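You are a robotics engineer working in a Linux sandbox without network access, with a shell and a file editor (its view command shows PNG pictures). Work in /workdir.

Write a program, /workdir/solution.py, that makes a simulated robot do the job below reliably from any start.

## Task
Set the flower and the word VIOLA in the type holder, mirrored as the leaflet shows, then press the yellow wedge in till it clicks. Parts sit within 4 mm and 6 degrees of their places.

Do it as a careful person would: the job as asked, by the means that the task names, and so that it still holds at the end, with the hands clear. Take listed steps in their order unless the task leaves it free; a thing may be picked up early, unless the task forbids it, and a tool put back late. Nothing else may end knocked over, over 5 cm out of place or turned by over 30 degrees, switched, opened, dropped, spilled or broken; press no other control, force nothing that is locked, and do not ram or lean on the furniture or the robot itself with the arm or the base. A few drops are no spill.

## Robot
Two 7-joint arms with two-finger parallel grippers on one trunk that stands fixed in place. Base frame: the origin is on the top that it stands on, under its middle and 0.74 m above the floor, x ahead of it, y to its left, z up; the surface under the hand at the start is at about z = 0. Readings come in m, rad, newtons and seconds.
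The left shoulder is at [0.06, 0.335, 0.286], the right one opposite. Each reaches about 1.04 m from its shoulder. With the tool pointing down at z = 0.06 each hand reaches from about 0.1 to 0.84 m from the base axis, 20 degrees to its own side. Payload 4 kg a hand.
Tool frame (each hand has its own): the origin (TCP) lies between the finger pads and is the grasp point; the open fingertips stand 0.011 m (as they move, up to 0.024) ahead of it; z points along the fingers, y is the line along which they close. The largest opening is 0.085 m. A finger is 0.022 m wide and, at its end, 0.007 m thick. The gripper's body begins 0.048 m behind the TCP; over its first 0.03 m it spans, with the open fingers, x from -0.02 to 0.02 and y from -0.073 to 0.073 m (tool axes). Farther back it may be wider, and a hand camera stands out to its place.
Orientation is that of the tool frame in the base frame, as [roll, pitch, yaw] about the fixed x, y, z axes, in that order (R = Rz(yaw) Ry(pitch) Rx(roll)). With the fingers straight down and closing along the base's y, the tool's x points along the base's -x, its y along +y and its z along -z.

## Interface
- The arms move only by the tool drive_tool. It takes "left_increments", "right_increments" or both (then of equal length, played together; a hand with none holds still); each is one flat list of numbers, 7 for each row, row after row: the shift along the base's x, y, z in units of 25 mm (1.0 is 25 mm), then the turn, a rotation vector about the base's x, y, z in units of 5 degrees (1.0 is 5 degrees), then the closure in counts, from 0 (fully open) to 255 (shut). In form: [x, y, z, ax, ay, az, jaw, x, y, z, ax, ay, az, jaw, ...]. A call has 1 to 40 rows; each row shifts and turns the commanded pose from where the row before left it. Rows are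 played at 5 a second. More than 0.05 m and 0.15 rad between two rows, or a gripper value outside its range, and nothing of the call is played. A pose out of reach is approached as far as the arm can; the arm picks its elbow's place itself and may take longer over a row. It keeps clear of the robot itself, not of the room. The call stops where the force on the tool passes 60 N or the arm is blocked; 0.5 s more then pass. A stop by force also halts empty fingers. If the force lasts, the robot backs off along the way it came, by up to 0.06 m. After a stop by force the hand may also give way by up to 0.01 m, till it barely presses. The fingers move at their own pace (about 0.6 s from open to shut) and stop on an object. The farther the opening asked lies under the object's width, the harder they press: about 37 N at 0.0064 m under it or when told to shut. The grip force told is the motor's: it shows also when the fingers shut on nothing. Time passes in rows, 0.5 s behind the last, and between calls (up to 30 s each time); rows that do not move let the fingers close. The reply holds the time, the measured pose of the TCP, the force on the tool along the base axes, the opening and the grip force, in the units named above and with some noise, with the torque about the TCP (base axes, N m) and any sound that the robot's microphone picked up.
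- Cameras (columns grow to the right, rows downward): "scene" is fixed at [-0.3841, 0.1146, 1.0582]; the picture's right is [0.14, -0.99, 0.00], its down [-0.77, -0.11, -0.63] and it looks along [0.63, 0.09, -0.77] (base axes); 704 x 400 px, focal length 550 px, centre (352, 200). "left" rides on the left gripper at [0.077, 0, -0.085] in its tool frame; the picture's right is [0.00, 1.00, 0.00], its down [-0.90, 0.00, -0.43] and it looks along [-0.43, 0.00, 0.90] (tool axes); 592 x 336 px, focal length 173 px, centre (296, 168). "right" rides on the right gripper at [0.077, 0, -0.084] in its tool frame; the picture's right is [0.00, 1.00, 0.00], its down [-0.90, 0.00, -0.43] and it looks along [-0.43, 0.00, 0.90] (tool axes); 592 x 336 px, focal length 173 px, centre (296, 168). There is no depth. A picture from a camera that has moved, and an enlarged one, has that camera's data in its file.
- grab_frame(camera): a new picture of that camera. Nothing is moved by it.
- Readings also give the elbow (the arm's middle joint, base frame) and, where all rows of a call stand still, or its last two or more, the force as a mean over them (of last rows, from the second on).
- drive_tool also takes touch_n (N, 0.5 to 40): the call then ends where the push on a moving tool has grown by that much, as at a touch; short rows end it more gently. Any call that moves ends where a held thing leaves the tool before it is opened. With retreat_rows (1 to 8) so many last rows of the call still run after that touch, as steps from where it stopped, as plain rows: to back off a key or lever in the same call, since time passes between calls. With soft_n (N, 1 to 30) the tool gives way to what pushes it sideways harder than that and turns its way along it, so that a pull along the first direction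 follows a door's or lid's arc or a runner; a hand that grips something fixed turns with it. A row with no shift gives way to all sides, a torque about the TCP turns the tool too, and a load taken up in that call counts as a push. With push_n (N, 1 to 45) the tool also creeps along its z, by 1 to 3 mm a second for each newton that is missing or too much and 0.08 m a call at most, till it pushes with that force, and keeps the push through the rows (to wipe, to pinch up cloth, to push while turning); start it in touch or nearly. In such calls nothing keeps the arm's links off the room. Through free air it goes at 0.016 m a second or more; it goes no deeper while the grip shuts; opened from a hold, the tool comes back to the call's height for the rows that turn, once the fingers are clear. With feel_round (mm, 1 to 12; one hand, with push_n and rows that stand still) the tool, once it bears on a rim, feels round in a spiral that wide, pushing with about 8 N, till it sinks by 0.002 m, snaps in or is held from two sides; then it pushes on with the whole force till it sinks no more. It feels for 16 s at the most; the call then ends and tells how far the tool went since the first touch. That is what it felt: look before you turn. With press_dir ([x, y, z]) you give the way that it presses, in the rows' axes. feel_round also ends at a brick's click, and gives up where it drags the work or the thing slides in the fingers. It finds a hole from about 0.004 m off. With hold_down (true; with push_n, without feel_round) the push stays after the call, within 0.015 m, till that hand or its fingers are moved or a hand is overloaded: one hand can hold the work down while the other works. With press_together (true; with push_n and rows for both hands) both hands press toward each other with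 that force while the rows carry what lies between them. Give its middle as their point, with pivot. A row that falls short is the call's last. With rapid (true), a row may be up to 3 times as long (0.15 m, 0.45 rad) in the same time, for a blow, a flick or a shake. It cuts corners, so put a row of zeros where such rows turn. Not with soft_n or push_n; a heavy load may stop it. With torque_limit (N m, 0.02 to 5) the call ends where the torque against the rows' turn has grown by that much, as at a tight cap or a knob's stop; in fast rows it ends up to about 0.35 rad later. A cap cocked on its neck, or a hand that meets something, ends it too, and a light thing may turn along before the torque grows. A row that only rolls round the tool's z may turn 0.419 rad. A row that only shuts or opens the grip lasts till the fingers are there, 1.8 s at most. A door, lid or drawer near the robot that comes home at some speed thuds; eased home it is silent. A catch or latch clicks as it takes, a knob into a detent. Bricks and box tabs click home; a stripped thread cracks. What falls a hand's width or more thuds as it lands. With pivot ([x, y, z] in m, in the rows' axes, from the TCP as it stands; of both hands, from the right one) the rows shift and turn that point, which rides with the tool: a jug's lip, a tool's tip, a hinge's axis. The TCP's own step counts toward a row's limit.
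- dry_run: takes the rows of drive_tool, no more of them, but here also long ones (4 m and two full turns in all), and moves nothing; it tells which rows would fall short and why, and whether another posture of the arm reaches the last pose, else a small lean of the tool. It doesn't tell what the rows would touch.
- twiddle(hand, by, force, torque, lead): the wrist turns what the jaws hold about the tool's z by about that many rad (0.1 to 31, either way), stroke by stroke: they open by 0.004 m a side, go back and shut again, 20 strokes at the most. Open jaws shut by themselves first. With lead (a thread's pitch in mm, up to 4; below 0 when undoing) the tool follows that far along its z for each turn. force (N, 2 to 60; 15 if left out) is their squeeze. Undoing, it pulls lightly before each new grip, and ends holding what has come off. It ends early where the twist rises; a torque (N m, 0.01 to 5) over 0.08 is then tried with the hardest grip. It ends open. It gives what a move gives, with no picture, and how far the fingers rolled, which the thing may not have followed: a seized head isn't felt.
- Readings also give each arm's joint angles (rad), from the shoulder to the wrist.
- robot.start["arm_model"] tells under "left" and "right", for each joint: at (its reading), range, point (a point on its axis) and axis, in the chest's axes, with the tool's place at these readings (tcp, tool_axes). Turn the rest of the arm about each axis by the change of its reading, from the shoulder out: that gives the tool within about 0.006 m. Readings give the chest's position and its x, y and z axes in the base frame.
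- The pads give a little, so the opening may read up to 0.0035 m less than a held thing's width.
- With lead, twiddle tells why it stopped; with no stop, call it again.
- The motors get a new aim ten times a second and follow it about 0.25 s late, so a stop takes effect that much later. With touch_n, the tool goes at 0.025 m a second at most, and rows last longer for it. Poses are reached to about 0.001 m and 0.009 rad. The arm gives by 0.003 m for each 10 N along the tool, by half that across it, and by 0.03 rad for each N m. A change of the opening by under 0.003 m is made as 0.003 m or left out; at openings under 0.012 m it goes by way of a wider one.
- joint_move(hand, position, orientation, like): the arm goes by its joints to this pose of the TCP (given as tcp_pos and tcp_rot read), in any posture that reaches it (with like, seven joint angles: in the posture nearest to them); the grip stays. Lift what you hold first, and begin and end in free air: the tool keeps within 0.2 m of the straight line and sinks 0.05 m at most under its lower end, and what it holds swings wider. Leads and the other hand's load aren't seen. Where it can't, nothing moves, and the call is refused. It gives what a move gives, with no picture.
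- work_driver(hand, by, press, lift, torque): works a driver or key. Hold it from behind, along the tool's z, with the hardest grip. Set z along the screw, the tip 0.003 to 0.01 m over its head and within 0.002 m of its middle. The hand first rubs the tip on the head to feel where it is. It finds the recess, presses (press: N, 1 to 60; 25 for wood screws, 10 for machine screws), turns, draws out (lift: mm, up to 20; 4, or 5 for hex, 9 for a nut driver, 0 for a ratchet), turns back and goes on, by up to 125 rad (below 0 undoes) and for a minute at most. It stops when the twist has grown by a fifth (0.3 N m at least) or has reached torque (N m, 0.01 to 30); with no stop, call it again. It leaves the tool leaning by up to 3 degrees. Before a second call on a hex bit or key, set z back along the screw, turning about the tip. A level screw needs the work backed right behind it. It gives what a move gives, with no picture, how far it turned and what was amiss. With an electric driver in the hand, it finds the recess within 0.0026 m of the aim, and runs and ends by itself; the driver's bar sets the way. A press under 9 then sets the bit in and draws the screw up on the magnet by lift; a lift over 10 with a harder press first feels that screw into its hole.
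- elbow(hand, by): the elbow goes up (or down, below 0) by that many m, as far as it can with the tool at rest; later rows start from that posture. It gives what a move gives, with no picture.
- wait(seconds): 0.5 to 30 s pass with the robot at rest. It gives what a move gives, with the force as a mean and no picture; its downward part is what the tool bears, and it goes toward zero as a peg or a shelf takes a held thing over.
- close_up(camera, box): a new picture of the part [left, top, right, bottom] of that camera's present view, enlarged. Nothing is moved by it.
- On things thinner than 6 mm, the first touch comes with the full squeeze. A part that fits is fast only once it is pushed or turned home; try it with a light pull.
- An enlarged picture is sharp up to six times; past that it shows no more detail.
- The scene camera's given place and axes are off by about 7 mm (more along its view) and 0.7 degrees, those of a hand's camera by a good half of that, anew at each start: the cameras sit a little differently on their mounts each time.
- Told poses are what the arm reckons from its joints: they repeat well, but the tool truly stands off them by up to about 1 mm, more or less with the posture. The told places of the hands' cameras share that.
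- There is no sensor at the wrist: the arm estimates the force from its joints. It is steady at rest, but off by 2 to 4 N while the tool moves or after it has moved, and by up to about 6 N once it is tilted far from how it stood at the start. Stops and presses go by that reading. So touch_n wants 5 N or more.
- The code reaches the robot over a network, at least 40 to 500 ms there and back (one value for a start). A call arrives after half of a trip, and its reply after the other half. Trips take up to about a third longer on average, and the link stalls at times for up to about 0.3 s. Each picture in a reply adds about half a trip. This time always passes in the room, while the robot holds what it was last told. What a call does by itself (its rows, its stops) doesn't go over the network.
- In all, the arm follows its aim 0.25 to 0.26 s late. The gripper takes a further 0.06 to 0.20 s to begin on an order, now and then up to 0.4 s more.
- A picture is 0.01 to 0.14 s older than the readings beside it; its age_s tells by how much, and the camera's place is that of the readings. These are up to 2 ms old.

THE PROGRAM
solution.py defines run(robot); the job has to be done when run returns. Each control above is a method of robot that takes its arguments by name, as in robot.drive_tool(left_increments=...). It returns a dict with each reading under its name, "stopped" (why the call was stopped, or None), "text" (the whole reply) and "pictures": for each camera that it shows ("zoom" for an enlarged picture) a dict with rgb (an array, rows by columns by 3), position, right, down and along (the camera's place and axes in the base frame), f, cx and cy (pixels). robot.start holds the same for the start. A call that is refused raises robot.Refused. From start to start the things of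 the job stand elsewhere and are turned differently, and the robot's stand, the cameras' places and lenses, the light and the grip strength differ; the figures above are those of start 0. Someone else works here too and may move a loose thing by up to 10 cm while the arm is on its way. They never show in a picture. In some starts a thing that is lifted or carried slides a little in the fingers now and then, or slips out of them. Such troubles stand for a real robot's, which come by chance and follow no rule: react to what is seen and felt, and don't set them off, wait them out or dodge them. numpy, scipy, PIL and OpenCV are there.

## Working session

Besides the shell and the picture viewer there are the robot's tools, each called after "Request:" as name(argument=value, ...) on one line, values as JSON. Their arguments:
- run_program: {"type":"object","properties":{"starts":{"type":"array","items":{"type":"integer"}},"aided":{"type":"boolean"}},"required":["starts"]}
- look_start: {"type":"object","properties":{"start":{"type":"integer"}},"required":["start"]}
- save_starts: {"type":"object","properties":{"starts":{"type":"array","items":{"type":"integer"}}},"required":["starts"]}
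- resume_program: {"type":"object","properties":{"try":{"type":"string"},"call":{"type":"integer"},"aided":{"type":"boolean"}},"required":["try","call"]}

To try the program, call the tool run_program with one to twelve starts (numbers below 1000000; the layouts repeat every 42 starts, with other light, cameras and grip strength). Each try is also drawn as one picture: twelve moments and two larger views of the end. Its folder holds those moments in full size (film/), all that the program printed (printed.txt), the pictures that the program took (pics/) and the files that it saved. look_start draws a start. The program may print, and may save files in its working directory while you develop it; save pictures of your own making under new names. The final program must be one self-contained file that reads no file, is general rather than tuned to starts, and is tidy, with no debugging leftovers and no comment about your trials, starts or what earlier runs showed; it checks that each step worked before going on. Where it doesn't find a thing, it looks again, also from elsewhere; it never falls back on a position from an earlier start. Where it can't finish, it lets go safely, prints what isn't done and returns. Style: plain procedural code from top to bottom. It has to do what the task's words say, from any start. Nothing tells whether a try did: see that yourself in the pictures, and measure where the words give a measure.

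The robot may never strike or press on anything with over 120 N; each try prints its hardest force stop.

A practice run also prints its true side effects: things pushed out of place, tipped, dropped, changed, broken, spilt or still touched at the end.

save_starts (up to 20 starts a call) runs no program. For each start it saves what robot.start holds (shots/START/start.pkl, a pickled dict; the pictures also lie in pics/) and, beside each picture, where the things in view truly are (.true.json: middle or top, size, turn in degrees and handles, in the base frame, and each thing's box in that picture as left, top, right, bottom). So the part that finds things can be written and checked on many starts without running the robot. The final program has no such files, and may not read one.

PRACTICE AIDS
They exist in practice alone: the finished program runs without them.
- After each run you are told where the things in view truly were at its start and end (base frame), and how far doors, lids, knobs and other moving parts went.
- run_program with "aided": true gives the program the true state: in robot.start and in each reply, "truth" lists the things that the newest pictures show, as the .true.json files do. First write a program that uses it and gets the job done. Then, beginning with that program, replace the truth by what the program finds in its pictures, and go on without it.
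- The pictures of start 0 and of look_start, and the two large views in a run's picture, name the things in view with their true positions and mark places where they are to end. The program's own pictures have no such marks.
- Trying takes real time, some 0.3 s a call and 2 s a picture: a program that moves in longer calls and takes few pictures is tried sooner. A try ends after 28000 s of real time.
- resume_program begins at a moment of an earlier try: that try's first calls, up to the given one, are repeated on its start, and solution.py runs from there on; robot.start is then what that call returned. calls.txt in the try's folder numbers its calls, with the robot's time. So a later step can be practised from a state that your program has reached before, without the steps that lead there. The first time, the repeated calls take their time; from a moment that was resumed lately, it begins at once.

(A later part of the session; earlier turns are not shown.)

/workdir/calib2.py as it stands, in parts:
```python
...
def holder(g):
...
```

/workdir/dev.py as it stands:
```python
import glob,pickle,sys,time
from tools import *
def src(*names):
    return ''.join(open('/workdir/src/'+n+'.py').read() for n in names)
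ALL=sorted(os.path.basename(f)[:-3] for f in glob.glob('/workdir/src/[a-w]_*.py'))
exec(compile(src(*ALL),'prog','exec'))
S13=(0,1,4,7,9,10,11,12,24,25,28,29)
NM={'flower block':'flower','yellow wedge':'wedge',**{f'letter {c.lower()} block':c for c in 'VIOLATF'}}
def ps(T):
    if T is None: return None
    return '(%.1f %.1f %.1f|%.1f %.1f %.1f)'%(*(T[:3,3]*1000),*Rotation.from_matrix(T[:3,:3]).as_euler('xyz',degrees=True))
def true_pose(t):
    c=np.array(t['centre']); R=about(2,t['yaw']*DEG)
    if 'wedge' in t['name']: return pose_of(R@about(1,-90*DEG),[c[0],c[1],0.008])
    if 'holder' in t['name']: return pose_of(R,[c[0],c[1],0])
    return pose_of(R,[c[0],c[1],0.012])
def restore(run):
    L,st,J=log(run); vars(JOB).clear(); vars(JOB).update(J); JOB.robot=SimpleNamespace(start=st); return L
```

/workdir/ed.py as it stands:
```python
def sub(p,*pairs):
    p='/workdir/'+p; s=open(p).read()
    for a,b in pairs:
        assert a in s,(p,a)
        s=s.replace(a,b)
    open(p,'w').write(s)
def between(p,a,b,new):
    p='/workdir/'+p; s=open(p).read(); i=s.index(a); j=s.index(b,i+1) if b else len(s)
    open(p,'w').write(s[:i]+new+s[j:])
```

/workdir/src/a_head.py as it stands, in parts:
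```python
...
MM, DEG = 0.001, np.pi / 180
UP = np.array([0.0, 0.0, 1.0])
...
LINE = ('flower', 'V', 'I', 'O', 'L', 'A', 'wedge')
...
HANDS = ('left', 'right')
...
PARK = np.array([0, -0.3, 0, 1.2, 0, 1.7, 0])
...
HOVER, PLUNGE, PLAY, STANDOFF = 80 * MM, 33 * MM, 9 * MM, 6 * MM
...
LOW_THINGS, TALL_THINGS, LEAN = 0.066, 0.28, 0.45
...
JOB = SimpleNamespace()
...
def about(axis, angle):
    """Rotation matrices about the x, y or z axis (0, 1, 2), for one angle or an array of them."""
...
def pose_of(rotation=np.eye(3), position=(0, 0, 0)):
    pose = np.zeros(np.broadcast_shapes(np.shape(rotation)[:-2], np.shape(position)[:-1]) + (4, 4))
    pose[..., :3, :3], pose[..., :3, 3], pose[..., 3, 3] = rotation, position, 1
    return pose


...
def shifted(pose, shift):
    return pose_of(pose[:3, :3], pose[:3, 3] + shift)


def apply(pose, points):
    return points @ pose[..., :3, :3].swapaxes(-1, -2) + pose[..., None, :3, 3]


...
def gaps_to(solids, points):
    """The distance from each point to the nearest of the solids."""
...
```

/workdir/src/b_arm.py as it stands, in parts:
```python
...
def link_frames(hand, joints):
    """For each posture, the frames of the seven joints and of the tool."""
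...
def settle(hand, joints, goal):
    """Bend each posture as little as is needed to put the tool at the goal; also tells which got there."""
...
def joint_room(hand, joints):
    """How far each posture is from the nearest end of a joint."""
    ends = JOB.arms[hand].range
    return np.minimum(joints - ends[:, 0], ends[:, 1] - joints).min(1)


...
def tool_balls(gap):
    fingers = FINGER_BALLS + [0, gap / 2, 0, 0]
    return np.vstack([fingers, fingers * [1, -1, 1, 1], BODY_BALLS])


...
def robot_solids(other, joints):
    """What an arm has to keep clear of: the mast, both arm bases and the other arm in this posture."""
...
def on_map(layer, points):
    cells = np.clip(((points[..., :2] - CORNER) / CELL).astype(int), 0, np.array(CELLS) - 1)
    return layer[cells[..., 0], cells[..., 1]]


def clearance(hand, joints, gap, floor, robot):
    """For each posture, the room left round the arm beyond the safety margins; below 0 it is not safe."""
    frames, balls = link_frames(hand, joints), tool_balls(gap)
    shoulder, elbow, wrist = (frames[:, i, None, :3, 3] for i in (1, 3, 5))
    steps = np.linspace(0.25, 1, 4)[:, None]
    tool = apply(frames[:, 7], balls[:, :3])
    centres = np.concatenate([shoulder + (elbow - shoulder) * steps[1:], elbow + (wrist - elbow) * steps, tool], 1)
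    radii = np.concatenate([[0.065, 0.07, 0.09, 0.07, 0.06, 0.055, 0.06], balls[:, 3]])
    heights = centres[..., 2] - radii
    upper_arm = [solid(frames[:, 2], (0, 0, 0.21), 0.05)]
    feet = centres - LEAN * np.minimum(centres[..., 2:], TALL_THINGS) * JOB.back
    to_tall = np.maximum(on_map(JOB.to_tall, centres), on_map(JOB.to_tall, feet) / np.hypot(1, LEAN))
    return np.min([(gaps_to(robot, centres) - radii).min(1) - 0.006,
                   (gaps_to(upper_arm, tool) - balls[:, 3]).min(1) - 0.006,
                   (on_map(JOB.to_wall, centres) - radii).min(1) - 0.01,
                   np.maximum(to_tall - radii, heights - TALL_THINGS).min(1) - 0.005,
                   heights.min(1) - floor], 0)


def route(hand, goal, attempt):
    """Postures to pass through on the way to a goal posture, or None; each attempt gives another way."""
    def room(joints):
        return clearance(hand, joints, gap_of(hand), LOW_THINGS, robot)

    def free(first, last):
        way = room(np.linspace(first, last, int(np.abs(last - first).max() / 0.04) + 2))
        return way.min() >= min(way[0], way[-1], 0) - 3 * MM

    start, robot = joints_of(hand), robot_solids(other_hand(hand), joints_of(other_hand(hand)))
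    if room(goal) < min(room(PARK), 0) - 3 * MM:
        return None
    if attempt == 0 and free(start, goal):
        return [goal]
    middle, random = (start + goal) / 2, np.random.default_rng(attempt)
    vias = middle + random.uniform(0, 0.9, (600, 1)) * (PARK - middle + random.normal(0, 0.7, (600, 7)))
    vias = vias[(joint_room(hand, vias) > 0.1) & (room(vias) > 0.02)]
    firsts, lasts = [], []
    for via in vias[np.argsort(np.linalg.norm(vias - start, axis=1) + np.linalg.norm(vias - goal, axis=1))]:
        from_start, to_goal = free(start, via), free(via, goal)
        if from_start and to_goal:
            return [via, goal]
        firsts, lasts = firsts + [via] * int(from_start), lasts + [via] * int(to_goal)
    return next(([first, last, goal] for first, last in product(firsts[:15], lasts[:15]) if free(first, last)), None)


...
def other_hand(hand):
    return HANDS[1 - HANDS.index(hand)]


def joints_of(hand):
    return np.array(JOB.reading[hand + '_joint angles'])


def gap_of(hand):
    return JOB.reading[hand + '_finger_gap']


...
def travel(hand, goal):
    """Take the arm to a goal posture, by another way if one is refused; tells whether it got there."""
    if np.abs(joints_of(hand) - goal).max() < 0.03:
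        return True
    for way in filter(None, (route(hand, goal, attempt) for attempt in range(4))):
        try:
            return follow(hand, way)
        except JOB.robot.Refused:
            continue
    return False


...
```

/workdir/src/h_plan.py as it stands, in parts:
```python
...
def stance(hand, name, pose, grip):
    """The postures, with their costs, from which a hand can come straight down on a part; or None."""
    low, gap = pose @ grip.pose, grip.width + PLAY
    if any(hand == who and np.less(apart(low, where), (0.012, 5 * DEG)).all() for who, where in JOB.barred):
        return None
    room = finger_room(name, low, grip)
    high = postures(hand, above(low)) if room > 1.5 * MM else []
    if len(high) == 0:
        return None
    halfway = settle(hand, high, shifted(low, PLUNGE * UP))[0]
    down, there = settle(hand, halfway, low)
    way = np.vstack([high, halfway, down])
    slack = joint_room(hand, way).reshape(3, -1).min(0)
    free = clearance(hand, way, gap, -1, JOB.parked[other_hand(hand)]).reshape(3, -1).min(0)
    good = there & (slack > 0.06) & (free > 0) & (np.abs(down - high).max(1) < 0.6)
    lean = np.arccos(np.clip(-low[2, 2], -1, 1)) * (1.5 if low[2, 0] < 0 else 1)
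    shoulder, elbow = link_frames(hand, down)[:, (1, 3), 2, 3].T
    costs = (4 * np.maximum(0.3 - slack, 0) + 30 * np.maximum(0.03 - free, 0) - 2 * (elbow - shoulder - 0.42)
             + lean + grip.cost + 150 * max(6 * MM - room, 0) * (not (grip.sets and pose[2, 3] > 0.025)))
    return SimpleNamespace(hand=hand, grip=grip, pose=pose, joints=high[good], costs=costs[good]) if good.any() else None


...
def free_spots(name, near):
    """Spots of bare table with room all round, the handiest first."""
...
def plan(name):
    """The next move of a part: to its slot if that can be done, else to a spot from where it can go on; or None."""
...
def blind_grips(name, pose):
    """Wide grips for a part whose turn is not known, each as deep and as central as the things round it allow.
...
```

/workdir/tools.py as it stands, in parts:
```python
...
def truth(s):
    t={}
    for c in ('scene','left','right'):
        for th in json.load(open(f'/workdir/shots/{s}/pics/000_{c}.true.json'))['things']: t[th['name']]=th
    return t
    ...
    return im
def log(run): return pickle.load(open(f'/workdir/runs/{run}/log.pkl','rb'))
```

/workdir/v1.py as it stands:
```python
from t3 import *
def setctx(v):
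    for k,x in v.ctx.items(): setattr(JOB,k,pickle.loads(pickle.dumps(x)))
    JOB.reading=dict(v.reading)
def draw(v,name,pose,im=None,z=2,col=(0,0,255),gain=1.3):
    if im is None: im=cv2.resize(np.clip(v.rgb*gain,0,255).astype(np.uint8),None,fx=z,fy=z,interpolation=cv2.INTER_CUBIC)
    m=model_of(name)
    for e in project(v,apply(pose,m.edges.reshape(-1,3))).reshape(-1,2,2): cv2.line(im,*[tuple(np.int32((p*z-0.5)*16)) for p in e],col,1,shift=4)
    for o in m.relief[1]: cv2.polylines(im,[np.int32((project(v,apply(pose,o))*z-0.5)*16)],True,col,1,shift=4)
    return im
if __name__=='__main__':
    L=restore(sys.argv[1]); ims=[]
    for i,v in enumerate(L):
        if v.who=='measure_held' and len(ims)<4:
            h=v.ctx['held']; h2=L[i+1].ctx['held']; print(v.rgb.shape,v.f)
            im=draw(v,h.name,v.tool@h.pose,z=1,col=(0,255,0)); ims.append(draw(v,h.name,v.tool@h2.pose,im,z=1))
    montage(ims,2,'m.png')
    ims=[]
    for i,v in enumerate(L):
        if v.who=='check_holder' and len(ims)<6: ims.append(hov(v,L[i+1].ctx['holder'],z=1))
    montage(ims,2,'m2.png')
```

View /workdir/m.png

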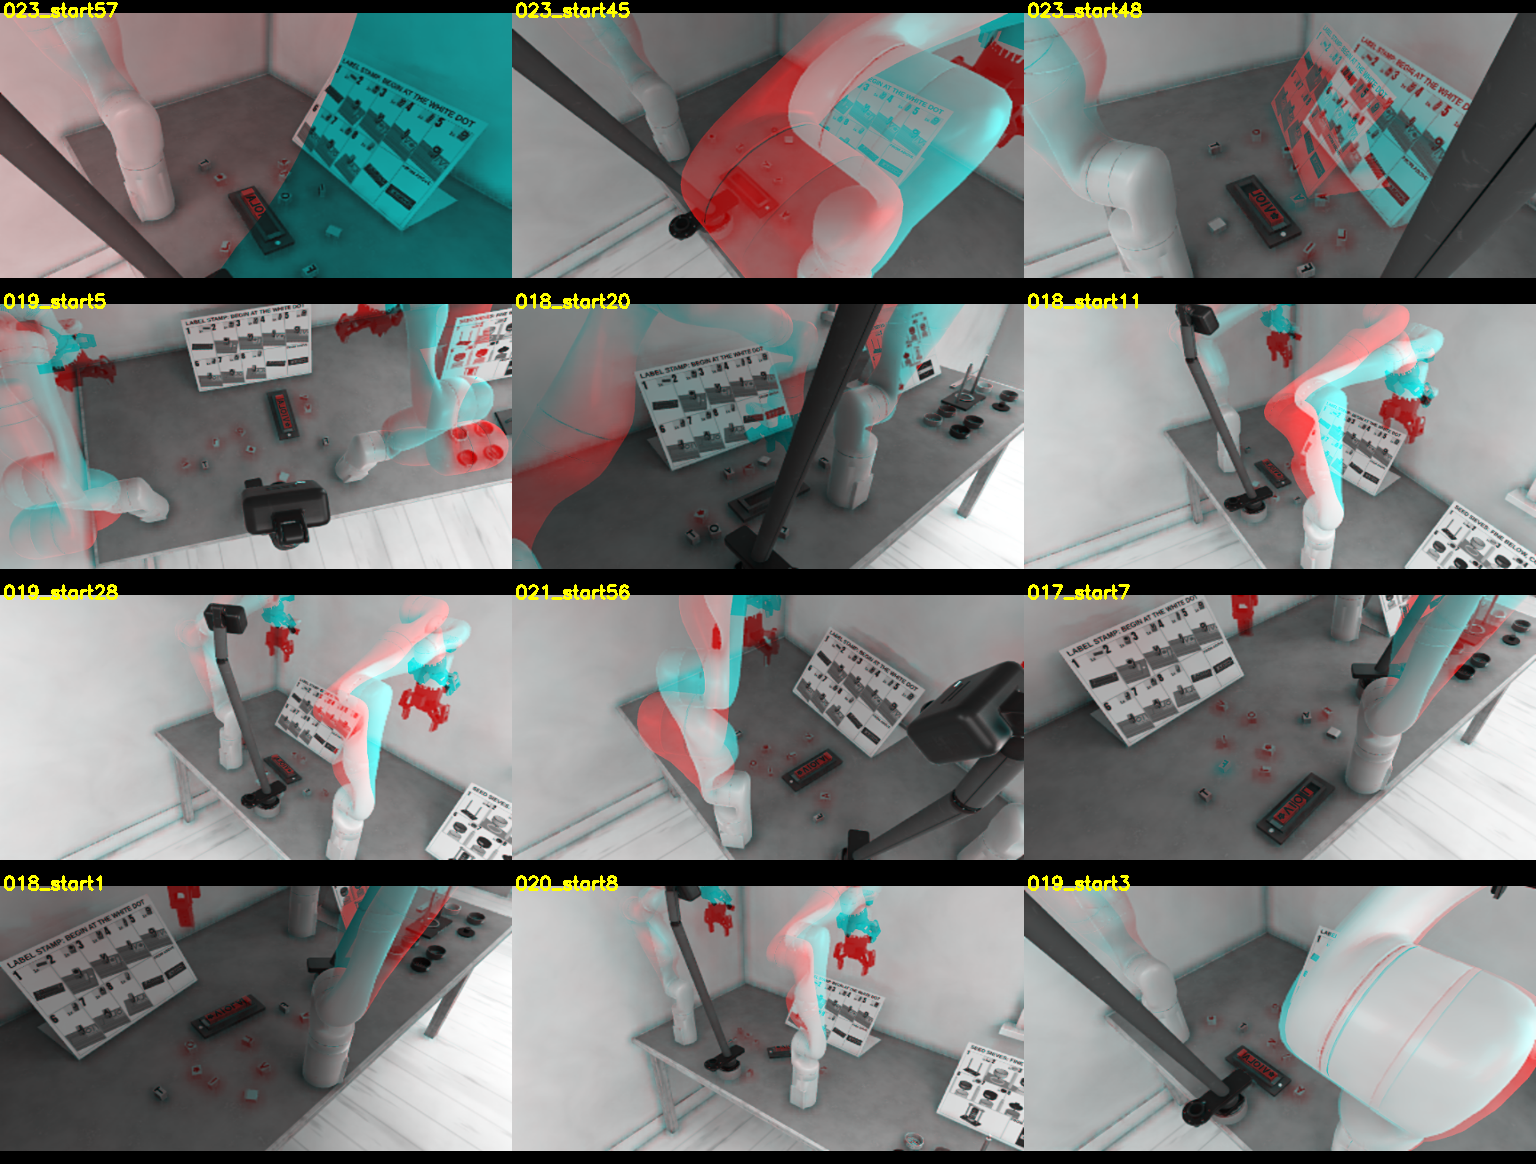

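```bash
cd /workdir; cat > t32.py <<'E'
from v1 import *
L=restore('023_start48'); v=[v for v in L if v.name=='74r'][0]; setctx(v)
JOB.reading['right_joint angles']=[1.27, 0.76, 0.3, 1.43, -0.24, 0.99, -1.67]
JOB.places.pop('A',None)
print({k:ps(p) for k,p in JOB.places.items()})
sp=free_spots('A',np.array([.307,.157,.1])); print(sp.round(2)[:, :2].tolist())
grip=[g for g in blind_grips('A',pose_of(JOB.holder[:3,:3],[.307,.157,.012]))][0]
for s in sp:
    print(s, sum(stance('right','A',pose_of(about(2,y),s+0.012*UP),grip) is not None for y in np.arange(0,360,30)*DEG))
E
OMP_NUM_THREADS=1 python t32.py; cat src/e_parts.py src/f_holder.py
```

```text
{'F': '(140.3 102.3 11.8|0.0 -0.0 -140.3)', 'wedge': '(202.4 293.8 7.8|55.1 -90.0 0.0)', 'T': '(436.7 396.8 11.8|-0.0 0.0 -130.5)'}
[[0.45, 0.3], [0.3, 0.4], [0.35, 0.45], [0.3, 0.45], [0.25, 0.4], [0.35, 0.5], [0.4, 0.5], [0.3, 0.5], [0.25, 0.45], [0.2, 0.4], [0.45, 0.5], [0.5, 0.45], [0.5, 0.5], [0.55, 0.4], [0.35, -0.3], [0.25, -0.2], [0.2, -0.15], [0.55, 0.45], [0.3, -0.3], [0.6, 0.35], [0.25, -0.25], [0.55, 0.5], [0.2, -0.2], [0.6, 0.4], [0.3, -0.35], [0.25, -0.3], [0.6, 0.45], [0.2, -0.25], [0.6, 0.5], [0.25, -0.35], [0.2, -0.3], [0.25, -0.4], [0.2, -0.35], [0.2, -0.4], [0.2, -0.45]]
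[0.45 0.3  0.  ] 5
[0.3 0.4 0. ] 3
[0.35 0.45 0.  ] 3
[0.3  0.45 0.  ] 3
[0.25 0.4  0.  ] 2
[0.35 0.5  0.  ] 1
[0.4 0.5 0. ] 0
[0.3 0.5 0. ] 2
[0.25 0.45 0.  ] 2
[0.2 0.4 0. ] 3
[0.45 0.5  0.  ] 0
[0.5  0.45 0.  ] 0
[0.5 0.5 0. ] 0
[0.55 0.4  0.  ] 1
[ 0.35 -0.3   0.  ] 1
[ 0.25 -0.2   0.  ] 2
[ 0.2  -0.15  0.  ] 5
[0.55 0.45 0.  ] 0
[ 0.3 -0.3  0. ] 1
[0.6  0.35 0.  ] 2
[ 0.25 -0.25  0.  ] 1
[0.55 0.5  0.  ] 0
[ 0.2 -0.2  0. ] 4
[0.6 0.4 0. ] 0
[ 0.3  -0.35  0.  ] 1
[ 0.25 -0.3   0.  ] 1
[0.6  0.45 0.  ] 0
[ 0.2  -0.25  0.  ] 3
[0.6 0.5 0. ] 0
[ 0.25 -0.35  0.  ] 2
[ 0.2 -0.3  0. ] 3
[ 0.25 -0.4   0.  ] 1
[ 0.2  -0.35  0.  ] 2
[ 0.2 -0.4  0. ] 1
[ 0.2  -0.45  0.  ] 0
# ---------------------------------------------------------------- recognising the parts

@lru_cache(maxsize=None)
def model_of(name):
    """A part's corners, faces and edges, and the outlines of its raised face."""
    x, y, z = HALF[name]
    rings = [(5 * MM, 12.4 * MM, -z), (x, y, -8 * MM), (x, y, z)] if name == 'wedge' else [(x, y, -z), (x, y, z)]
    rings = np.array(rings)[:, None] * [(1, 1, 1), (-1, 1, 1), (-1, -1, 1), (1, -1, 1)]
    rings -= BEVEL * np.sign(rings)
    corners = rings.reshape(-1, 3)
    ends = [(ring[i - 1], ring[i]) for ring in rings for i in range(4)] + list(zip(corners, corners[4:]))
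    face = np.zeros((300, 300), np.uint8)
    for stroke in FACES[name]:
        cv2.polylines(face, [np.int32(np.array(stroke) * 10 + 150)], False, 1, round(STROKE / MM * 10))
    outlines = [(cv2.approxPolyDP(outline, 2, True)[:, 0] - 150) * 0.1 * MM
                for outline in cv2.findContours(face, cv2.RETR_LIST, cv2.CHAIN_APPROX_NONE)[0]]
    relief = [[np.column_stack([outline, np.full(len(outline), z + height)]) for outline in outlines]
              for height in (RELIEF / 3, RELIEF)]
    strokes = (np.argwhere(cv2.erode(face, disc(10)))[:, ::-1] - 150) * 0.1 * MM
    strokes = np.column_stack([strokes, np.full(len(strokes), z + RELIEF)])[::len(strokes) // 8 + 1]
    return SimpleNamespace(corners=corners, faces=ConvexHull(corners).equations, relief=relief, strokes=strokes,
                           points=np.vstack([corners, *relief[1]]),
                           edges=np.concatenate([pieces(a, b, int(np.linalg.norm(b - a) / (7 * MM)) + 1) for a, b in ends]))


def height_of(name, rotation):
    """How far a part's middle lies above its lowest point."""
    return -(model_of(name).points @ rotation[2]).min()


def part_solid(name, pose):
    relief = 0 if name == 'wedge' else RELIEF / 2
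    return solid(pose @ pose_of(position=relief * UP), HALF[name] + relief * UP)


def sketch(canvas, view, name, pose):
    """Draw the materials that a part would show; in the channel, the walls hide its foot."""
    def pixels(points):
        return np.int32((project(view, np.maximum(apply(pose, points), lowest)) - 0.5) * 16)

    in_channel = np.less(np.abs(between(JOB.holder, pose)[:2, 3]), (STOP, 5 * MM)).all()
    model, lowest = model_of(name), (-np.inf, -np.inf, RIM * in_channel)
    body = [([cv2.convexHull(pixels(model.corners))], YELLOW if name == 'wedge' else WOOD)]
    relief = [([pixels(outline) for outline in layer], RED) for layer in model.relief if layer]
    face_in_view = between(pose, view.pose)[2, 3] > HALF[name][2]
    for outlines, material in body + relief if face_in_view else relief + body:
        cv2.fillPoly(canvas, outlines, material, shift=4)
    return canvas


def known_parts():
    """The parts whose places are known, loose or set."""
    return [*JOB.places.items(), *((name, JOB.holder @ slot_of(name)) for name in JOB.set)]


def sketch_known(canvas, view):
    """Draw the brass stop and the known parts, the nearest last."""
    brass = apply(JOB.holder, grid((STOP, 80 * MM), (-15 * MM, 15 * MM), (FLOOR, RIM)).reshape(-1, 3))
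    cv2.fillPoly(canvas, [cv2.convexHull(np.int32(project(view, brass)))], YELLOW)
    for name, pose in sorted(known_parts(), key=lambda part: -apart(view.pose, part[1])[0]):
        if between(view.pose, pose)[2, 3] > 0.04:
            sketch(canvas, view, name, pose)
    return canvas


def matches(view, point, guesses, reach, grain):
    """Shift each guess (name, pose) across the line of sight till its colours suit the picture best.

    Gives (score, name, pose), the best first. What the known parts explain is no gain to a guess.
    """
    eye, margin = view.pose[:3, 3], int(reach / grain)
    rotation = Rotation.align_vectors([point - eye], [view.pose[:3, 2]])[0].as_matrix() @ view.pose[:3, :3]
    size = 2 * (int(0.028 / grain) + margin)
    patch = SimpleNamespace(pose=pose_of(rotation, eye), f=np.linalg.norm(point - eye) / grain, centre=np.full(2, size / 2))
    steps = (np.arange(size) + 0.5 - size / 2) * grain
    pixels = project(view, point + grid(steps, steps)[..., ::-1] @ rotation[:, :2].T) - 0.5
    seen = ndimage.map_coordinates(materials(view), [pixels[..., 1], pixels[..., 0]], order=0, cval=OTHER)
    behind = sketch_known(np.zeros((size, size), np.uint8), patch)
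    gains = np.float32(LIKENESS[1:, seen] - LIKENESS[behind, seen]).transpose(1, 2, 0) * grain ** 2
    found = []
    for name, pose in guesses:
        drawn = sketch(np.zeros_like(behind), patch, name, pose)[margin:size - margin, margin:size - margin]
        scores = cv2.matchTemplate(gains, np.eye(4, 3, -1, np.float32)[drawn], cv2.TM_CCORR)
        _, score, _, place = cv2.minMaxLoc(scores, disc(margin))
        found.append((score, name, shifted(pose, rotation[:, :2] @ (np.array(place) - margin) * grain)))
    return sorted(found, key=lambda match: -match[0])


def agreement(view, name, pose):
    """The share of a part's body, and of its raised face, that shows the right colour; the lesser of the two."""
    drawn, seen = sketch(np.zeros(view.rgb.shape[:2], np.uint8), view, name, pose), materials(view)
    sliver = (0.15 if turns_needed(pose) else 0.05) * np.count_nonzero(drawn)
    return min((np.mean(seen[drawn == material] == material) for material in WARM if (drawn == material).sum() > sliver), default=0)


def in_sight(view, points, solids):
    """Which of the points are hidden neither by the solids nor by the known parts or the fingers."""
    pad = gap_of(view.hand) / 2 / MM
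    gripper = [((0, pad + 8, 4), (11, 7, 19)), ((0, pad + 24, -40), (20, 22, 25)), ((0, 30, -90), (20, 30, 43))]
    solids = solids + [solid(pose, HALF[name] - BEVEL) for name, pose in known_parts()] + [
        solid(view.tool @ pose_of(position=np.multiply(middle, (1, side, 1)) * MM), np.multiply(half, MM))
        for (middle, half), side in product(gripper, (-1, 1))]
    rays = view.pose[:3, 3] - points
    rays /= np.linalg.norm(rays, axis=1, keepdims=True)
    return gaps_to(solids, points[:, None] + rays[:, None] * np.arange(1, 110, 2)[:, None] * MM).min(1) > 0


def visible_edges(view, name, pose):
    """Those of a part's edges that the camera can see."""
    model = model_of(name)
    middles = model.edges.mean(1)
    nudged = middles + 1e-3 * (between(pose, view.pose)[:3, 3] - middles)
    outside = (nudged @ model.faces[:, :3].T + model.faces[:, 3]).max(1) > 0.01 * MM
    return model.edges[outside & in_sight(view, apply(pose, middles), holder_solids())]


def fit_part(view, name, pose, spread):
    """Lay a part's edges on the picture's."""
    edges = visible_edges(view, name, pose)
    if len(edges) < 4:
        return pose, 0
    return fit_edges(view, edges, pose, spread, 1.5 * MM / pixel_size(view, pose[:3, 3]))


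def recognise(view, point, kinds):
    """Which of the kinds (name, resting turn) lies on the table near the point, and how: (score, name, pose)."""
    def resting(name, rotation, through):
        return pose_of(rotation, on_plane(view, project(view, through), height_of(name, rotation) * UP))

    guesses = [(name, resting(name, rotation, point)) for name, rest in kinds
               for rotation in about(2, np.arange(0, 360, 10) * DEG) @ rest]
    best = []
    for _, name, pose in matches(view, point, guesses, 12 * MM, 0.7 * MM):
        if len(best) < 5 and all(name != old or apart(pose, where)[1] > 25 * DEG for old, where in best):
            best.append((name, resting(name, pose[:3, :3], pose[:3, 3])))
    fitted = []
    for name, pose in best:
        upward = np.abs(pose[2, :3])
        pose, share = fit_part(view, name, pose, np.r_[3 * MM * (1 - upward), 0.1 * upward])
        score = matches(view, best[0][1][:3, 3], [(name, pose)], 1 * MM, 0.25 * MM)[0][0]
        fitted.append((score + 200 * MM ** 2 * share, name, pose))
    return max(fitted, key=lambda fit: fit[0])
# ---------------------------------------------------------------- finding the holder

def holder_solids(margin=0.0):
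    """The holder's plate and its four walls."""
    boxes = [((0, 0, 7.5), (99, 35, 7.5)), ((0, 19.5, 21), (79, 4, 5.5)), ((0, -19.5, 21), (79, 4, 5.5)),
             ((73.5, 0, 21), (5.5, 15, 5.5)), ((-73.5, 0, 21), (5.5, 15, 5.5))]
    return [] if JOB.holder is None else [
        solid(JOB.holder @ pose_of(position=np.array(middle) * MM), np.array(half) * MM, margin) for middle, half in boxes]


def holder_edges():
    """The edges of the holder's walls, brass stop and plate: along it (x from, x to, y, z) and across it (x, y, z)."""
    along = [(-100, 100, 23.6, 26.7), (-100, 100, 25, 16), (-85, 85, 15.7, 27), (-85, 85, 14.3, 16), (68, 79.3, 14.6, 27),
             (-125, 125, 35.3, 15.8), (-125, 125, 35.5, 1.9)]
    across = [(68.3, 17, 27), (79.1, 17, 27), (-68.8, 17, 27), (-79.7, 26, 27), (99.1, 42, 15.8), (-99.1, 42, 15.8)]
    return np.concatenate([pieces((start, side * y, z), (end, side * y, z), int((end - start) / 12) + 1)
                           for start, end, y, z in along for side in (-1, 1)]
                          + [pieces((x, -y, z), (x, y, z), 6) for x, y, z in across]) * MM


def mark_scores(view, poses):
    """For each pose of the holder, how many spots show their due colour, less how many do not.

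    The spots lie on the brass stop, on and beside the white dot and on the letters already set.
    """
    seen, light = materials(view), view.rgb.min(2)
    brass, covered = np.isin(seen, WARM) | (view.rgb[..., 0] > 220), np.zeros(seen.shape, np.uint8)
    if JOB.held:
        covered = cv2.dilate(sketch(covered, view, JOB.held.name, view.tool @ JOB.held.pose), disc(3))
    marks = [(grid((70, 77), (-12, 0, 12), [RIM / MM]) * MM, np.where(brass, 0 if JOB.set else 1, -1)),
             (grid((87, 91), (-2, 2), [17]) * MM, np.where(light > 1.5 * np.median(light), 1, -1)),
             (grid((90, 93), (-10, 10), [17]) * MM, np.where(brass, -1, 0))]
    marks += [(apply(slot_of(name), model_of(name).strokes), np.where(seen == RED, 1, -1)) for name in JOB.set if FACES[name]]
    scores = np.zeros(len(poses))
    for points, gains in marks:
        points = points.reshape(-1, 3)
        points = points[in_sight(view, apply(JOB.holder, points) + 0.5 * MM * UP, holder_solids())]
        scores += sample(gains * (covered == 0), project(view, apply(poses, points))).sum(1)
    return scores


def fit_holder(view, shift, turns, least):
    """Lay the holder on a picture, up to this shift and by one of these turns from where it was; tells whether it fits.

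    The marks give the rough place and have to reach the least score; the edges give the exact place.
    The faint ends alone do not tell the place along the channel, so that is kept when no mark is in view.
    """
    start, steps = JOB.holder, np.arange(-shift, shift + 0.1 * MM, 1 * MM)
    offsets = pose_of(about(2, turns)[:, None], grid(steps, steps, [0]).reshape(-1, 3)).reshape(-1, 4, 4)
    scores = mark_scores(view, start @ offsets)
    marked = scores.max() > 2.5
    likely = offsets[scores > scores.max() - 3 if marked else np.abs(offsets[:, 0, 3]) < 0.1 * MM]
    JOB.holder = start @ likely[len(likely) // 2]
    in_hand = [part_solid(JOB.held.name, view.tool @ JOB.held.pose)] if JOB.held else []
    edges, size = holder_edges(), pixel_size(view, start[:3, 3])
    edges = edges[in_sight(view, apply(JOB.holder, edges.mean(1)) + 0.5 * MM * UP, holder_solids() + in_hand)]
    ends = np.array([(-STOP, 0, 0), (STOP, 0, 0)])
    handicaps = np.linalg.norm(apply(likely, ends) - ends, axis=2).sum(1) / (2 * MM)
    rough = best_on_edges(view, edges, start @ likely, max(0.8 * MM / size, 1), handicaps)
    pose, share = fit_edges(view, edges, rough, np.array([2 * marked, 2, 0, 0, 0, 20]) * MM, 1.5 * MM / size)
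    JOB.share = share, scores.max()
    fits = share > 0.35 and scores.max() >= least
    JOB.holder = pose if fits else start
    return fits


def refit_holder(view):
    return fit_holder(view, 10 * MM, np.arange(-2, 3) * DEG, -4)


def find_holder(view):
    """Seek the holder in a wide picture as a dark bar on the table, then measure it in an enlarged one."""
    step = 5 * MM
    spots = grid(np.arange(-0.1, 0.8, step), np.arange(-0.8, 0.8, step), [FLOOR])[:, :, 0]
    pixels = project(view, spots)
    on_table = sample(materials(view) == TABLE, pixels) * (on_map(JOB.to_tall, spots) > 0)
    light = np.log(sample(view.rgb[..., 1], pixels) + 6)
    around = cv2.GaussianBlur(light * on_table, (0, 0), 10) / (cv2.GaussianBlur(on_table, (0, 0), 10) + 1e-3)
    dark = np.float32(np.clip(around - light, -0.4, 0.4) * on_table)
    offsets, yaws = grid(*[np.arange(-24, 25) * step] * 2, [0])[:, :, 0], np.arange(0, 180, 4) * DEG
    scores = np.array([cv2.filter2D(dark, -1, np.float32((np.abs(offsets @ about(2, yaw)) < (0.1, 0.036, 1)).all(2)))
                       for yaw in yaws])
    which, row, column = np.unravel_index(scores.argmax(), scores.shape)
    before, JOB.holder = JOB.holder, pose_of(about(2, yaws[which]), spots[row, column] * [1, 1, 0])
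    close = look_at(view.hand, JOB.holder[:3, 3], 0.42)
    turns = np.arange(-8, 9, 2) * DEG
    if fit_holder(close, 28 * MM, np.r_[turns, turns + np.pi], 2.5) and fit_holder(close, 2 * MM, turns / 8, 2.5):
        return True
    JOB.holder = before
    return False<sys>:0: UserWarning: Gimbal lock detected. Setting third angle to zero since it is not possible to uniquely determine all angles.
```

```bash
cd /workdir; cat t8.py; cat ed.py; cat tools.py | head -40; ls shots | wc -l; ls runs | wc -l; ls runs | cut -c1-3 | uniq -c
```

```text
from t3 import *
import dev
# offline planning on all saved layouts, with true places and a room map from the truth
L=restore('013_start4'); base=dict(vars(JOB))
cells=grid(*(CORNER[i] + (np.arange(CELLS[i]) + 0.5) * CELL for i in (0, 1)), [0])[:, :, 0]
U={}
def setup(s):
    st=load(s); T=truth(s); JOB.reading=dict(st)
    for h in HANDS: JOB.reading[h+'_joint angles']=PARK
    JOB.holder=true_pose(T['type holder']); JOB.places={NM[n]:true_pose(t) for n,t in T.items() if n in NM}; JOB.set=[]; JOB.barred=[]
    JOB.parked={h:robot_solids(h,PARK) for h in HANDS}
    lf=T['leaflet']; JOB.to_tall=gaps_to([solid(pose_of(about(2,lf['yaw']*DEG),lf['centre']),np.array(lf['size'])/2+0.01)],cells)
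    a=lf['yaw']*DEG; u=about(2,a)[:,1]; u=u*np.sign(u@np.array(lf['centre'])) if lf['size'][1]<lf['size'][0] else about(2,a)[:,0]*np.sign(about(2,a)[:,0]@np.array(lf['centre'])); JOB.back=u; U[s]=u; JOB.to_wall=np.ones(CELLS); JOB.to_edge=np.ones(CELLS); JOB.to_thing=np.ones(CELLS)
    if s in S13:
        V=[v for v in log(f'013_start{s}')[0] if v.f<200]; JOB.tints={}; learn_tint(V[1]); learn_tint(V[3]); map_room(V)
def tilt(T): return np.degrees(np.arccos(min(1,-T[2,2])))*np.sign(T[2,0])
if __name__=='__main__':
  for s in map(int,sys.argv[1:]):
    setup(s); o=f'{s}:'; tm=0
    try:
      for name in LINE:
        if name not in JOB.places: o+=f' {name}?'; continue
        o+=f' {name[0]}'
        for k in range(4):
            t=time.time(); m=plan(name); tm=max(tm,time.time()-t)
            r=finger_room(name,m.start@m.grip.pose,m.grip.width+PLAY)*1000
            o+=f"[{m.hand[0]}{'' if m.grip.width>0.027 else 'x'} {tilt(m.start@m.grip.pose):.0f}"+(f">{tilt(m.goal@m.grip.pose):.0f}" if not m.sets else '')+(f' r{r:.0f}' if r<5 else '')+(f' c{m.cost:.0f}' if m.cost>4 else '')+']'
            JOB.reading[m.hand+'_joint angles']=m.second; JOB.reading[other_hand(m.hand)+'_joint angles']=PARK
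            JOB.places[name]=m.goal
            if m.sets: del JOB.places[name]; JOB.set.append(name); break
    except Trouble as e: o+=' TROUBLE '+str(e)
    print(o.replace('-0','0'),'t%.0f'%tm,flush=True)
def sub(p,*pairs):
    p='/workdir/'+p; s=open(p).read()
    for a,b in pairs:
        assert a in s,(p,a)
        s=s.replace(a,b)
    open(p,'w').write(s)
def between(p,a,b,new):
    p='/workdir/'+p; s=open(p).read(); i=s.index(a); j=s.index(b,i+1) if b else len(s)
    open(p,'w').write(s[:i]+new+s[j:])
import pickle, json, numpy as np, cv2
from PIL import Image
def load(s): return pickle.load(open(f'/workdir/shots/{s}/start.pkl','rb'))
def truth(s):
    t={}
    for c in ('scene','left','right'):
        for th in json.load(open(f'/workdir/shots/{s}/pics/000_{c}.true.json'))['things']: t[th['name']]=th
    return t
def montage(ims,cols,name,scale=1):
    h=max(i.shape[0] for i in ims); w=max(i.shape[1] for i in ims)
    rows=(len(ims)+cols-1)//cols
    M=np.zeros((rows*h,cols*w,3),np.uint8)
    for k,i in enumerate(ims):
        if i.ndim==2: i=np.dstack([i]*3)
        M[(k//cols)*h:(k//cols)*h+i.shape[0],(k%cols)*w:(k%cols)*w+i.shape[1]]=i
    if scale!=1: M=cv2.resize(M,None,fx=scale,fy=scale,interpolation=cv2.INTER_AREA if scale<1 else cv2.INTER_CUBIC)
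    Image.fromarray(M).save(name)
import glob,os
def pics(run,pat='*'):
    out=[]
    for f in sorted(glob.glob(f'/workdir/runs/{run}/pics/{pat}.png')):
        d=json.load(open(f[:-4]+'.json')); d={k:(np.array(v) if isinstance(v,list) else v) for k,v in d.items()}
        d['rgb']=np.array(Image.open(f).convert('RGB')); d['name']=os.path.basename(f)[:-4]; out.append(d)
    return out
def label(p,gain=1):
    im=np.clip(p['rgb']*float(gain),0,255).astype(np.uint8).copy(); cv2.putText(im,p['name'],(3,14),0,0.5,(255,255,0),1); return im
def proj(p,X):
    v=np.asarray(X,float)-p['position']; z=v@p['along']
    return np.stack([p['cx']+p['f']*(v@p['right'])/z,p['cy']+p['f']*(v@p['down'])/z],-1)
def ray(p,u,v):
    d=p['along']+p['right']*(u-p['cx'])/p['f']+p['down']*(v-p['cy'])/p['f']; return d/np.linalg.norm(d)
def rect(p,c,yaw,z,hx,hy,res,grid=True,gain=1.5):
    xs=np.arange(-hx,hx,res); ys=np.arange(hy,-hy,-res); X,Y=np.meshgrid(xs,ys)
    ca,sa=np.cos(yaw),np.sin(yaw)
    W=np.stack([c[0]+ca*X-sa*Y,c[1]+sa*X+ca*Y,0*X+z],-1)
    uv=proj(p,W).astype(np.float32)-0.5
    im=np.clip(cv2.remap(p['rgb'],uv[...,0],uv[...,1],cv2.INTER_CUBIC)*float(gain),0,255).astype(np.uint8)
    if grid:
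        for g in np.arange(-30,31)*0.01:
            if abs(g)<hx: cv2.line(im,(int(round((g+hx)/res)),0),(int(round((g+hx)/res)),8),(255,0,255),1); cv2.putText(im,f'{g*1000:.0f}',(int((g+hx)/res)-8,20),0,0.35,(255,255,255),1)
32
89
      1 002
      1 004
      1 005
      1 006
      3 007
      4 008
      1 009
      2 010
      1 011
      1 012
     12 013
      1 014
      2 015
      1 016
      3 017
      8 018
     10 019
     12 020
      8 021
      8 022
      8 023
```

```bash
cd /workdir; cp -r src /tmp/src_bak3; python - <<'E'
from tools import *
for s in (0,6,15,20): print(truth(s).get('leaflet'))
from ed import *
sub('src/b_arm.py',
('''    """For each posture, the room left round the arm beyond the safety margins; below 0 it is not safe."""''',
'''    """For each posture, the room beyond the safety margins; below 0 it is not safe.

    The columns tell it for the robot, the arm itself, the walls, tall things and the floor given.
    """'''),
('''    return np.min([(gaps_to(robot, centres) - radii).min(1) - 0.006,
                   (gaps_to(upper_arm, tool) - balls[:, 3]).min(1) - 0.006,
                   (on_map(JOB.to_wall, centres) - radii).min(1) - 0.01,
                   np.maximum(to_tall - radii, heights - TALL_THINGS).min(1) - 0.005,
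                   heights.min(1) - floor], 0)''',
'''    return np.column_stack([(gaps_to(robot, centres) - radii).min(1) - 0.006,
                            (gaps_to(upper_arm, tool) - balls[:, 3]).min(1) - 0.006,
                            (on_map(JOB.to_wall, centres) - radii).min(1) - 0.01,
                            np.maximum(to_tall - radii, heights - TALL_THINGS).min(1) - 0.008,
                            heights.min(1) - floor])'''))
between('src/b_arm.py','def route(','    firsts, lasts = [], []','''def route(hand, goal, attempt):
    """Postures to pass through on the way to a goal posture, or None.

    Each attempt gives another way; the first ones keep a wide berth from walls and tall things.
    """
    def room(joints):
        return clearance(hand, joints, gap_of(hand), LOW_THINGS, robot) - berth

    def free(first, last):
        way = room(np.linspace(first, last, int(np.abs(last - first).max() / 0.03) + 2))
        return (way >= np.minimum(way[[0, -1]].min(0), 0) - 3 * MM).all()

    start, robot = joints_of(hand), robot_solids(other_hand(hand), joints_of(other_hand(hand)))
    berth = np.array([0, 0, 0.01, 0.03, 0]) * (1 - attempt // 2 / 2)
    if (room(goal) + berth).min() < min((room(PARK) + berth).min(), 0) - 3 * MM:
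        return None
    if attempt % 2 == 0 and free(start, goal):
        return [goal]
    middle, random = (start + goal) / 2, np.random.default_rng(attempt)
    vias = middle + random.uniform(0, 0.9, (600, 1)) * (PARK - middle + random.normal(0, 0.7, (600, 7)))
    vias = vias[(joint_room(hand, vias) > 0.1) & (room(vias).min(1) > 0.02)]
''')
sub('src/b_arm.py',('for attempt in range(4))):','for attempt in range(6))):'))
sub('src/h_plan.py',("JOB.parked[other_hand(hand)]).reshape(3, -1).min(0)","JOB.parked[other_hand(hand)]).reshape(3, len(high), -1).min((0, 2))"))
E
cat > t33.py <<'E'
from t3 import *
import re
# offline: plan whole jobs on logged room maps with true places; route and check against the true leaflet
runs={}
for d in sorted(glob.glob('runs/0*')):
    if d[5:8]>='018' and os.path.exists(d+'/log.pkl'): runs[int(d.split('start')[1])%42]=d[5:]
def tilt(T): return np.degrees(np.arccos(min(1,-T[2,2])))*np.sign(T[2,0])
def dist(hand,joints,gap,pts):
    frames, balls = link_frames(hand, joints), tool_balls(gap)
    shoulder, elbow, wrist = (frames[:, i, None, :3, 3] for i in (1, 3, 5))
    steps = np.linspace(0.25, 1, 4)[:, None]
    centres = np.concatenate([shoulder + (elbow - shoulder) * steps[1:], elbow + (wrist - elbow) * steps, apply(frames[:, 7], balls[:, :3])], 1)
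    radii = np.concatenate([[0.065, 0.07, 0.09, 0.07, 0.06, 0.055, 0.06], balls[:, 3]])
    return (pts.query(centres)[0]-radii).min()
from scipy.spatial import cKDTree
for s in map(int,sys.argv[1:]):
    if s not in runs: print(s,'no run'); continue
    L=restore(runs[s]); T={}
    for v in L[:8]: T.update(v.truth)
    T={**T,**{t['name']:t for t in JOB.robot.start.get('truth',[])}}
    JOB.reading=dict(JOB.reading)
    for h in HANDS: JOB.reading[h+'_joint angles']=PARK; JOB.reading[h+'_finger_gap']=0.037
    JOB.places={NM[n]:true_pose(t) for n,t in T.items() if n in NM}; JOB.set=[]; JOB.barred=[]; JOB.misses=0; JOB.held=None
    lf=T['leaflet']; R=about(2,lf['yaw']*DEG); sz=np.array(lf['size']); k=int(sz[1]<sz[0]); back=R[:,k]*np.sign(R[:,k]@JOB.back); al=R[:,1-k]
    f=np.array(lf['centre'])*[1,1,0]-back*sz[k]/2
    u=np.linspace(0,1,60); pts=cKDTree((f+(u[:,None,None]-0.5)*al*sz[1-k]+u[None,:,None]*(back*0.545+UP)*sz[2]).reshape(-1,3))
    o=f'{s}:'; worst=1; wst=1; fails=0; att=[]; hi=0; t0=time.time()
    def go(h,q,carry=False):
        global worst,fails,hi
        if np.abs(joints_of(h)-q).max()<0.03: return
        for a in range(6):
            w=route(h,q,a)
            if w: break
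        if not w: fails+=1
        else:
            att.append(a); w=[joints_of(h)]+w
            for x,y in zip(w,w[1:]):
                Q=np.linspace(x,y,40); worst=min(worst,dist(h,Q,0.037,pts))
                if carry: hi=max(hi,link_frames(h,Q)[:,7,2,3].max())
        JOB.reading[h+'_joint angles']=q
    for name in LINE:
        if name not in JOB.places: o+=f' {name}?'; continue
        o+=f' {name[0]}'
        for k in range(4):
            m=plan(name)
            if m is None: o+='NOPLAN'; break
            o+=f"[{m.hand[0]}{'' if m.grip.width>0.027 else 'x'} {tilt(m.start@m.grip.pose):.0f}"+(f">{tilt(m.goal@m.grip.pose):.0f}" if not m.sets else '')+']'
            go(other_hand(m.hand),PARK); go(m.hand,m.first); go(m.hand,m.second,True)
            for q,p in ((m.first,m.start),(m.second,m.goal)): wst=min(wst,dist(m.hand,np.vstack([q,settle(m.hand,settle(m.hand,q[None],shifted(p@m.grip.pose,PLUNGE*UP))[0],p@m.grip.pose)[0]]),0.037,pts))
            JOB.places[name]=m.goal
            if m.sets: del JOB.places[name]; JOB.set.append(name); break
    print(o.replace('-0','0'),'| way %.0f stance %.0f'%(worst*1000,wst*1000),'fails',fails,'att',max(att),'hi %.2f'%hi,'t%.0f'%(time.time()-t0),flush=True)
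E
export OMP_NUM_THREADS=1; (python t33.py $(seq 0 15) > o1.txt 2>&1 &) ; python t33.py $(seq 16 31) > o2.txt 2>&1; sleep 20; cat o1.txt o2.txt
```

```text
{'name': 'leaflet', 'centre': [0.567, 0.051, 0.133], 'size': [0.42, 0.193, 0.265], 'yaw': -140.0, 'tilt': 0, 'foot_top_z': [0.0, 0.265], 'box': [118, 110, 366, 317]}
{'name': 'leaflet', 'centre': [0.516, 0.013, 0.133], 'size': [0.42, 0.193, 0.265], 'yaw': -143.0, 'tilt': 0, 'foot_top_z': [0.0, 0.265], 'box': [58, 82, 356, 303]}
{'name': 'leaflet', 'centre': [0.581, 0.139, 0.133], 'size': [0.42, 0.193, 0.265], 'yaw': -95.0, 'tilt': 0, 'foot_top_z': [0.0, 0.265], 'box': [248, 157, 466, 305]}
{'name': 'leaflet', 'centre': [0.503, -0.263, 0.133], 'size': [0.42, 0.193, 0.265], 'yaw': -95.0, 'tilt': 0, 'foot_top_z': [0.0, 0.265], 'box': [355, 112, 592, 297]}
0: f[r 0] V[r 0] I[r 0] O[r 0] L[r -10] A[r 0] w[l -40>50][l 10] | way 74 stance 36 fails 0 att 0 hi 0.13 t8
1: f[l 0] V[r 20] I[l 0] O[l 0] L[r 0] A[r 0] w[r 10>10][r 50>-40][r 0] | way 140 stance 140 fails 0 att 0 hi 0.13 t11
2: f[l 0] V[l 0] I[lx -20>-20][r 0] O[l 0] L[l -10] A[r 0] w[l 50>-40][l 0] | way 70 stance 35 fails 0 att 0 hi 0.14 t12
3: f[r 0] V[r 0] I[r 0] O[l 0] L[l 10] A[l 0] w[l 0>0][l -40>50][r 0] | way 67 stance 33 fails 0 att 0 hi 0.14 t11
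4: f[r 0] V[l -10] I[r 0] O[r 0] L[r 0] A[r 0] w[l 20>20][l -40>50][r 0] | way 73 stance 45 fails 0 att 0 hi 0.13 t12
5: f[l 0] V[r 0] I[r 0] O[r 0] L[r 0] A[l 0] w[l -40>50][r 0] | way 98 stance 59 fails 0 att 0 hi 0.13 t10
6: f[r 0] V[r 0] I[r 0] O[l 10] L[r 0] A[r 0] w[r -40>50][l 20] | way 72 stance 68 fails 0 att 0 hi 0.13 t5
7: f[l 20] V[l -10] I[l -10] O[l 20] L[l 30] A[l 30] w[l 50>-40][l -30] | way 78 stance 40 fails 0 att 0 hi 0.13 t2
8: f[r 0] V[l 0] I[l 0] O[r 0] L[l 0] A[l 0] w[l 50>-40][l 0] | way 88 stance 73 fails 0 att 0 hi 0.13 t13
9: f[l 0] V[r 0] I[l 0] O[l -20] L[l 0] A[l 0] w[l 50>-40][r 0] | way 92 stance 70 fails 0 att 0 hi 0.13 t10
10: f[r 0] V[r -30] I[l 20] O[r 0] L[r 0] A[r 0] w[r 0>0][r 50>-40][r 0] | way 71 stance 33 fails 0 att 0 hi 0.18 t7
11: f[r 0] V[l 40>40][l -20] I[r 0] O[r 0] L[r 0] A[r 0] w[r 0>0][l -40>50][r 0] | way 65 stance 43 fails 0 att 0 hi 0.13 t11
12 no run
13: f[l 0] V[r 0] I[r 10] O[r 0] L[r 0] A[r 10] w[r 0>0][r -40>50][r 0] | way 85 stance 50 fails 0 att 0 hi 0.14 t8
14: f[r 0] V[r 0] I[r 0] O[r 0] L[l 0] A[r 0] w[l 50>-40][l 0] | way 131 stance 98 fails 0 att 0 hi 0.13 t7
15: f[r 0] V[r 0] I[r 0] O[r 0] L[r 0] A[r 0] w[l 50>-40][r 0] | way 88 stance 56 fails 0 att 0 hi 0.13 t8
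16: f[r -10] V[l 0] I[l 10] O[l -10] L[l 0] A[l 0] w[r -40>50][r 0] | way 65 stance 39 fails 0 att 0 hi 0.17 t7
17: f[r 0] V[r 0] I[l 0] O[r 0] L[l 0] A[r 0] w[l -40>50][l 0] | way 109 stance 94 fails 0 att 0 hi 0.13 t10
18: f[l 0] V[r 0] I[r 0] O[r 0] L[r 0] A[l 0] w[r 50>-40][r 0] | way 84 stance 47 fails 0 att 0 hi 0.15 t9
19: f[l 0] V[l -20] I[r 0] O[r 0] L[r 10] A[r 0] w[r -40>50][l 0] | way 65 stance 31 fails 0 att 0 hi 0.13 t10
20: f[l 0] V[l 0] I[l -20] O[l 0] L[l 0] A[l 0] w[l 0>0][l -40>50][l 0] | way 103 stance 72 fails 0 att 0 hi 0.13 t11
21: f[l 0] V[r 10] I[r 0] O[l 0] L[l 0] A[l 0] w[l -40>50][l 0] | way 107 stance 71 fails 0 att 0 hi 0.13 t11
22: f[l 0] V[l 0] I[l 0] O[l 0] L[l -10] A[l 0] w[l 50>-40][r 0] | way 87 stance 60 fails 0 att 0 hi 0.15 t8
23: f[l -10] V[r 0] I[r 0] O[r 0] L[r 0] A[l 0] w[l -40>50][l 0] | way 69 stance 65 fails 0 att 0 hi 0.13 t10
24: f[r 0] V[l -20] I[l 0] O[l 0] L[l -10] A[r -10] w[l -40>50][l 10] | way 103 stance 65 fails 0 att 0 hi 0.13 t7
25: f[l 0] V[r 0] I[r 0] O[l 0] L[l 0] A[l 0] w[l 0>0][r -40>50][l 0] | way 55 stance 58 fails 0 att 0 hi 0.13 t12
26: f[l 0] V[l 10] I[l 0] O[r -30] L[l 0] A[l 0] w[l -40>50][l 0] | way 109 stance 82 fails 0 att 0 hi 0.13 t10
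27: f[r -10] V[r 0] I[l 0] O[r -10] L[l 0] A[r 10] w[r -40>50][l 0] | way 75 stance 54 fails 0 att 0 hi 0.14 t5
28: f[r 0] V[r 0] I[r 0] O[l 30] L[r 0] A[rx 20>20][r 0] w[r 0>0][r -40>50][r 0] | way 49 stance 31 fails 0 att 0 hi 0.13 t12
29: f[l 0] V[l -10] I[l 0] O[l -30] L[l 0] A[l 20] w[l 20>20][l -40>50][l 0] | way 76 stance 39 fails 0 att 0 hi 0.13 t7
30: f[l 10] V[l 0] I[l 10] O[lx -20>-20][r 20] L[l 0] A[l 0] w[r -40>50][l 0] | way 45 stance 46 fails 0 att 0 hi 0.19 t11
31: f[r 0] V[r 0] I[l 0] O[l 0] L[l 0] A[l 0] w[l 0>0][l -40>50][r 0] | way 65 stance 60 fails 0 att 0 hi 0.15 t11
```

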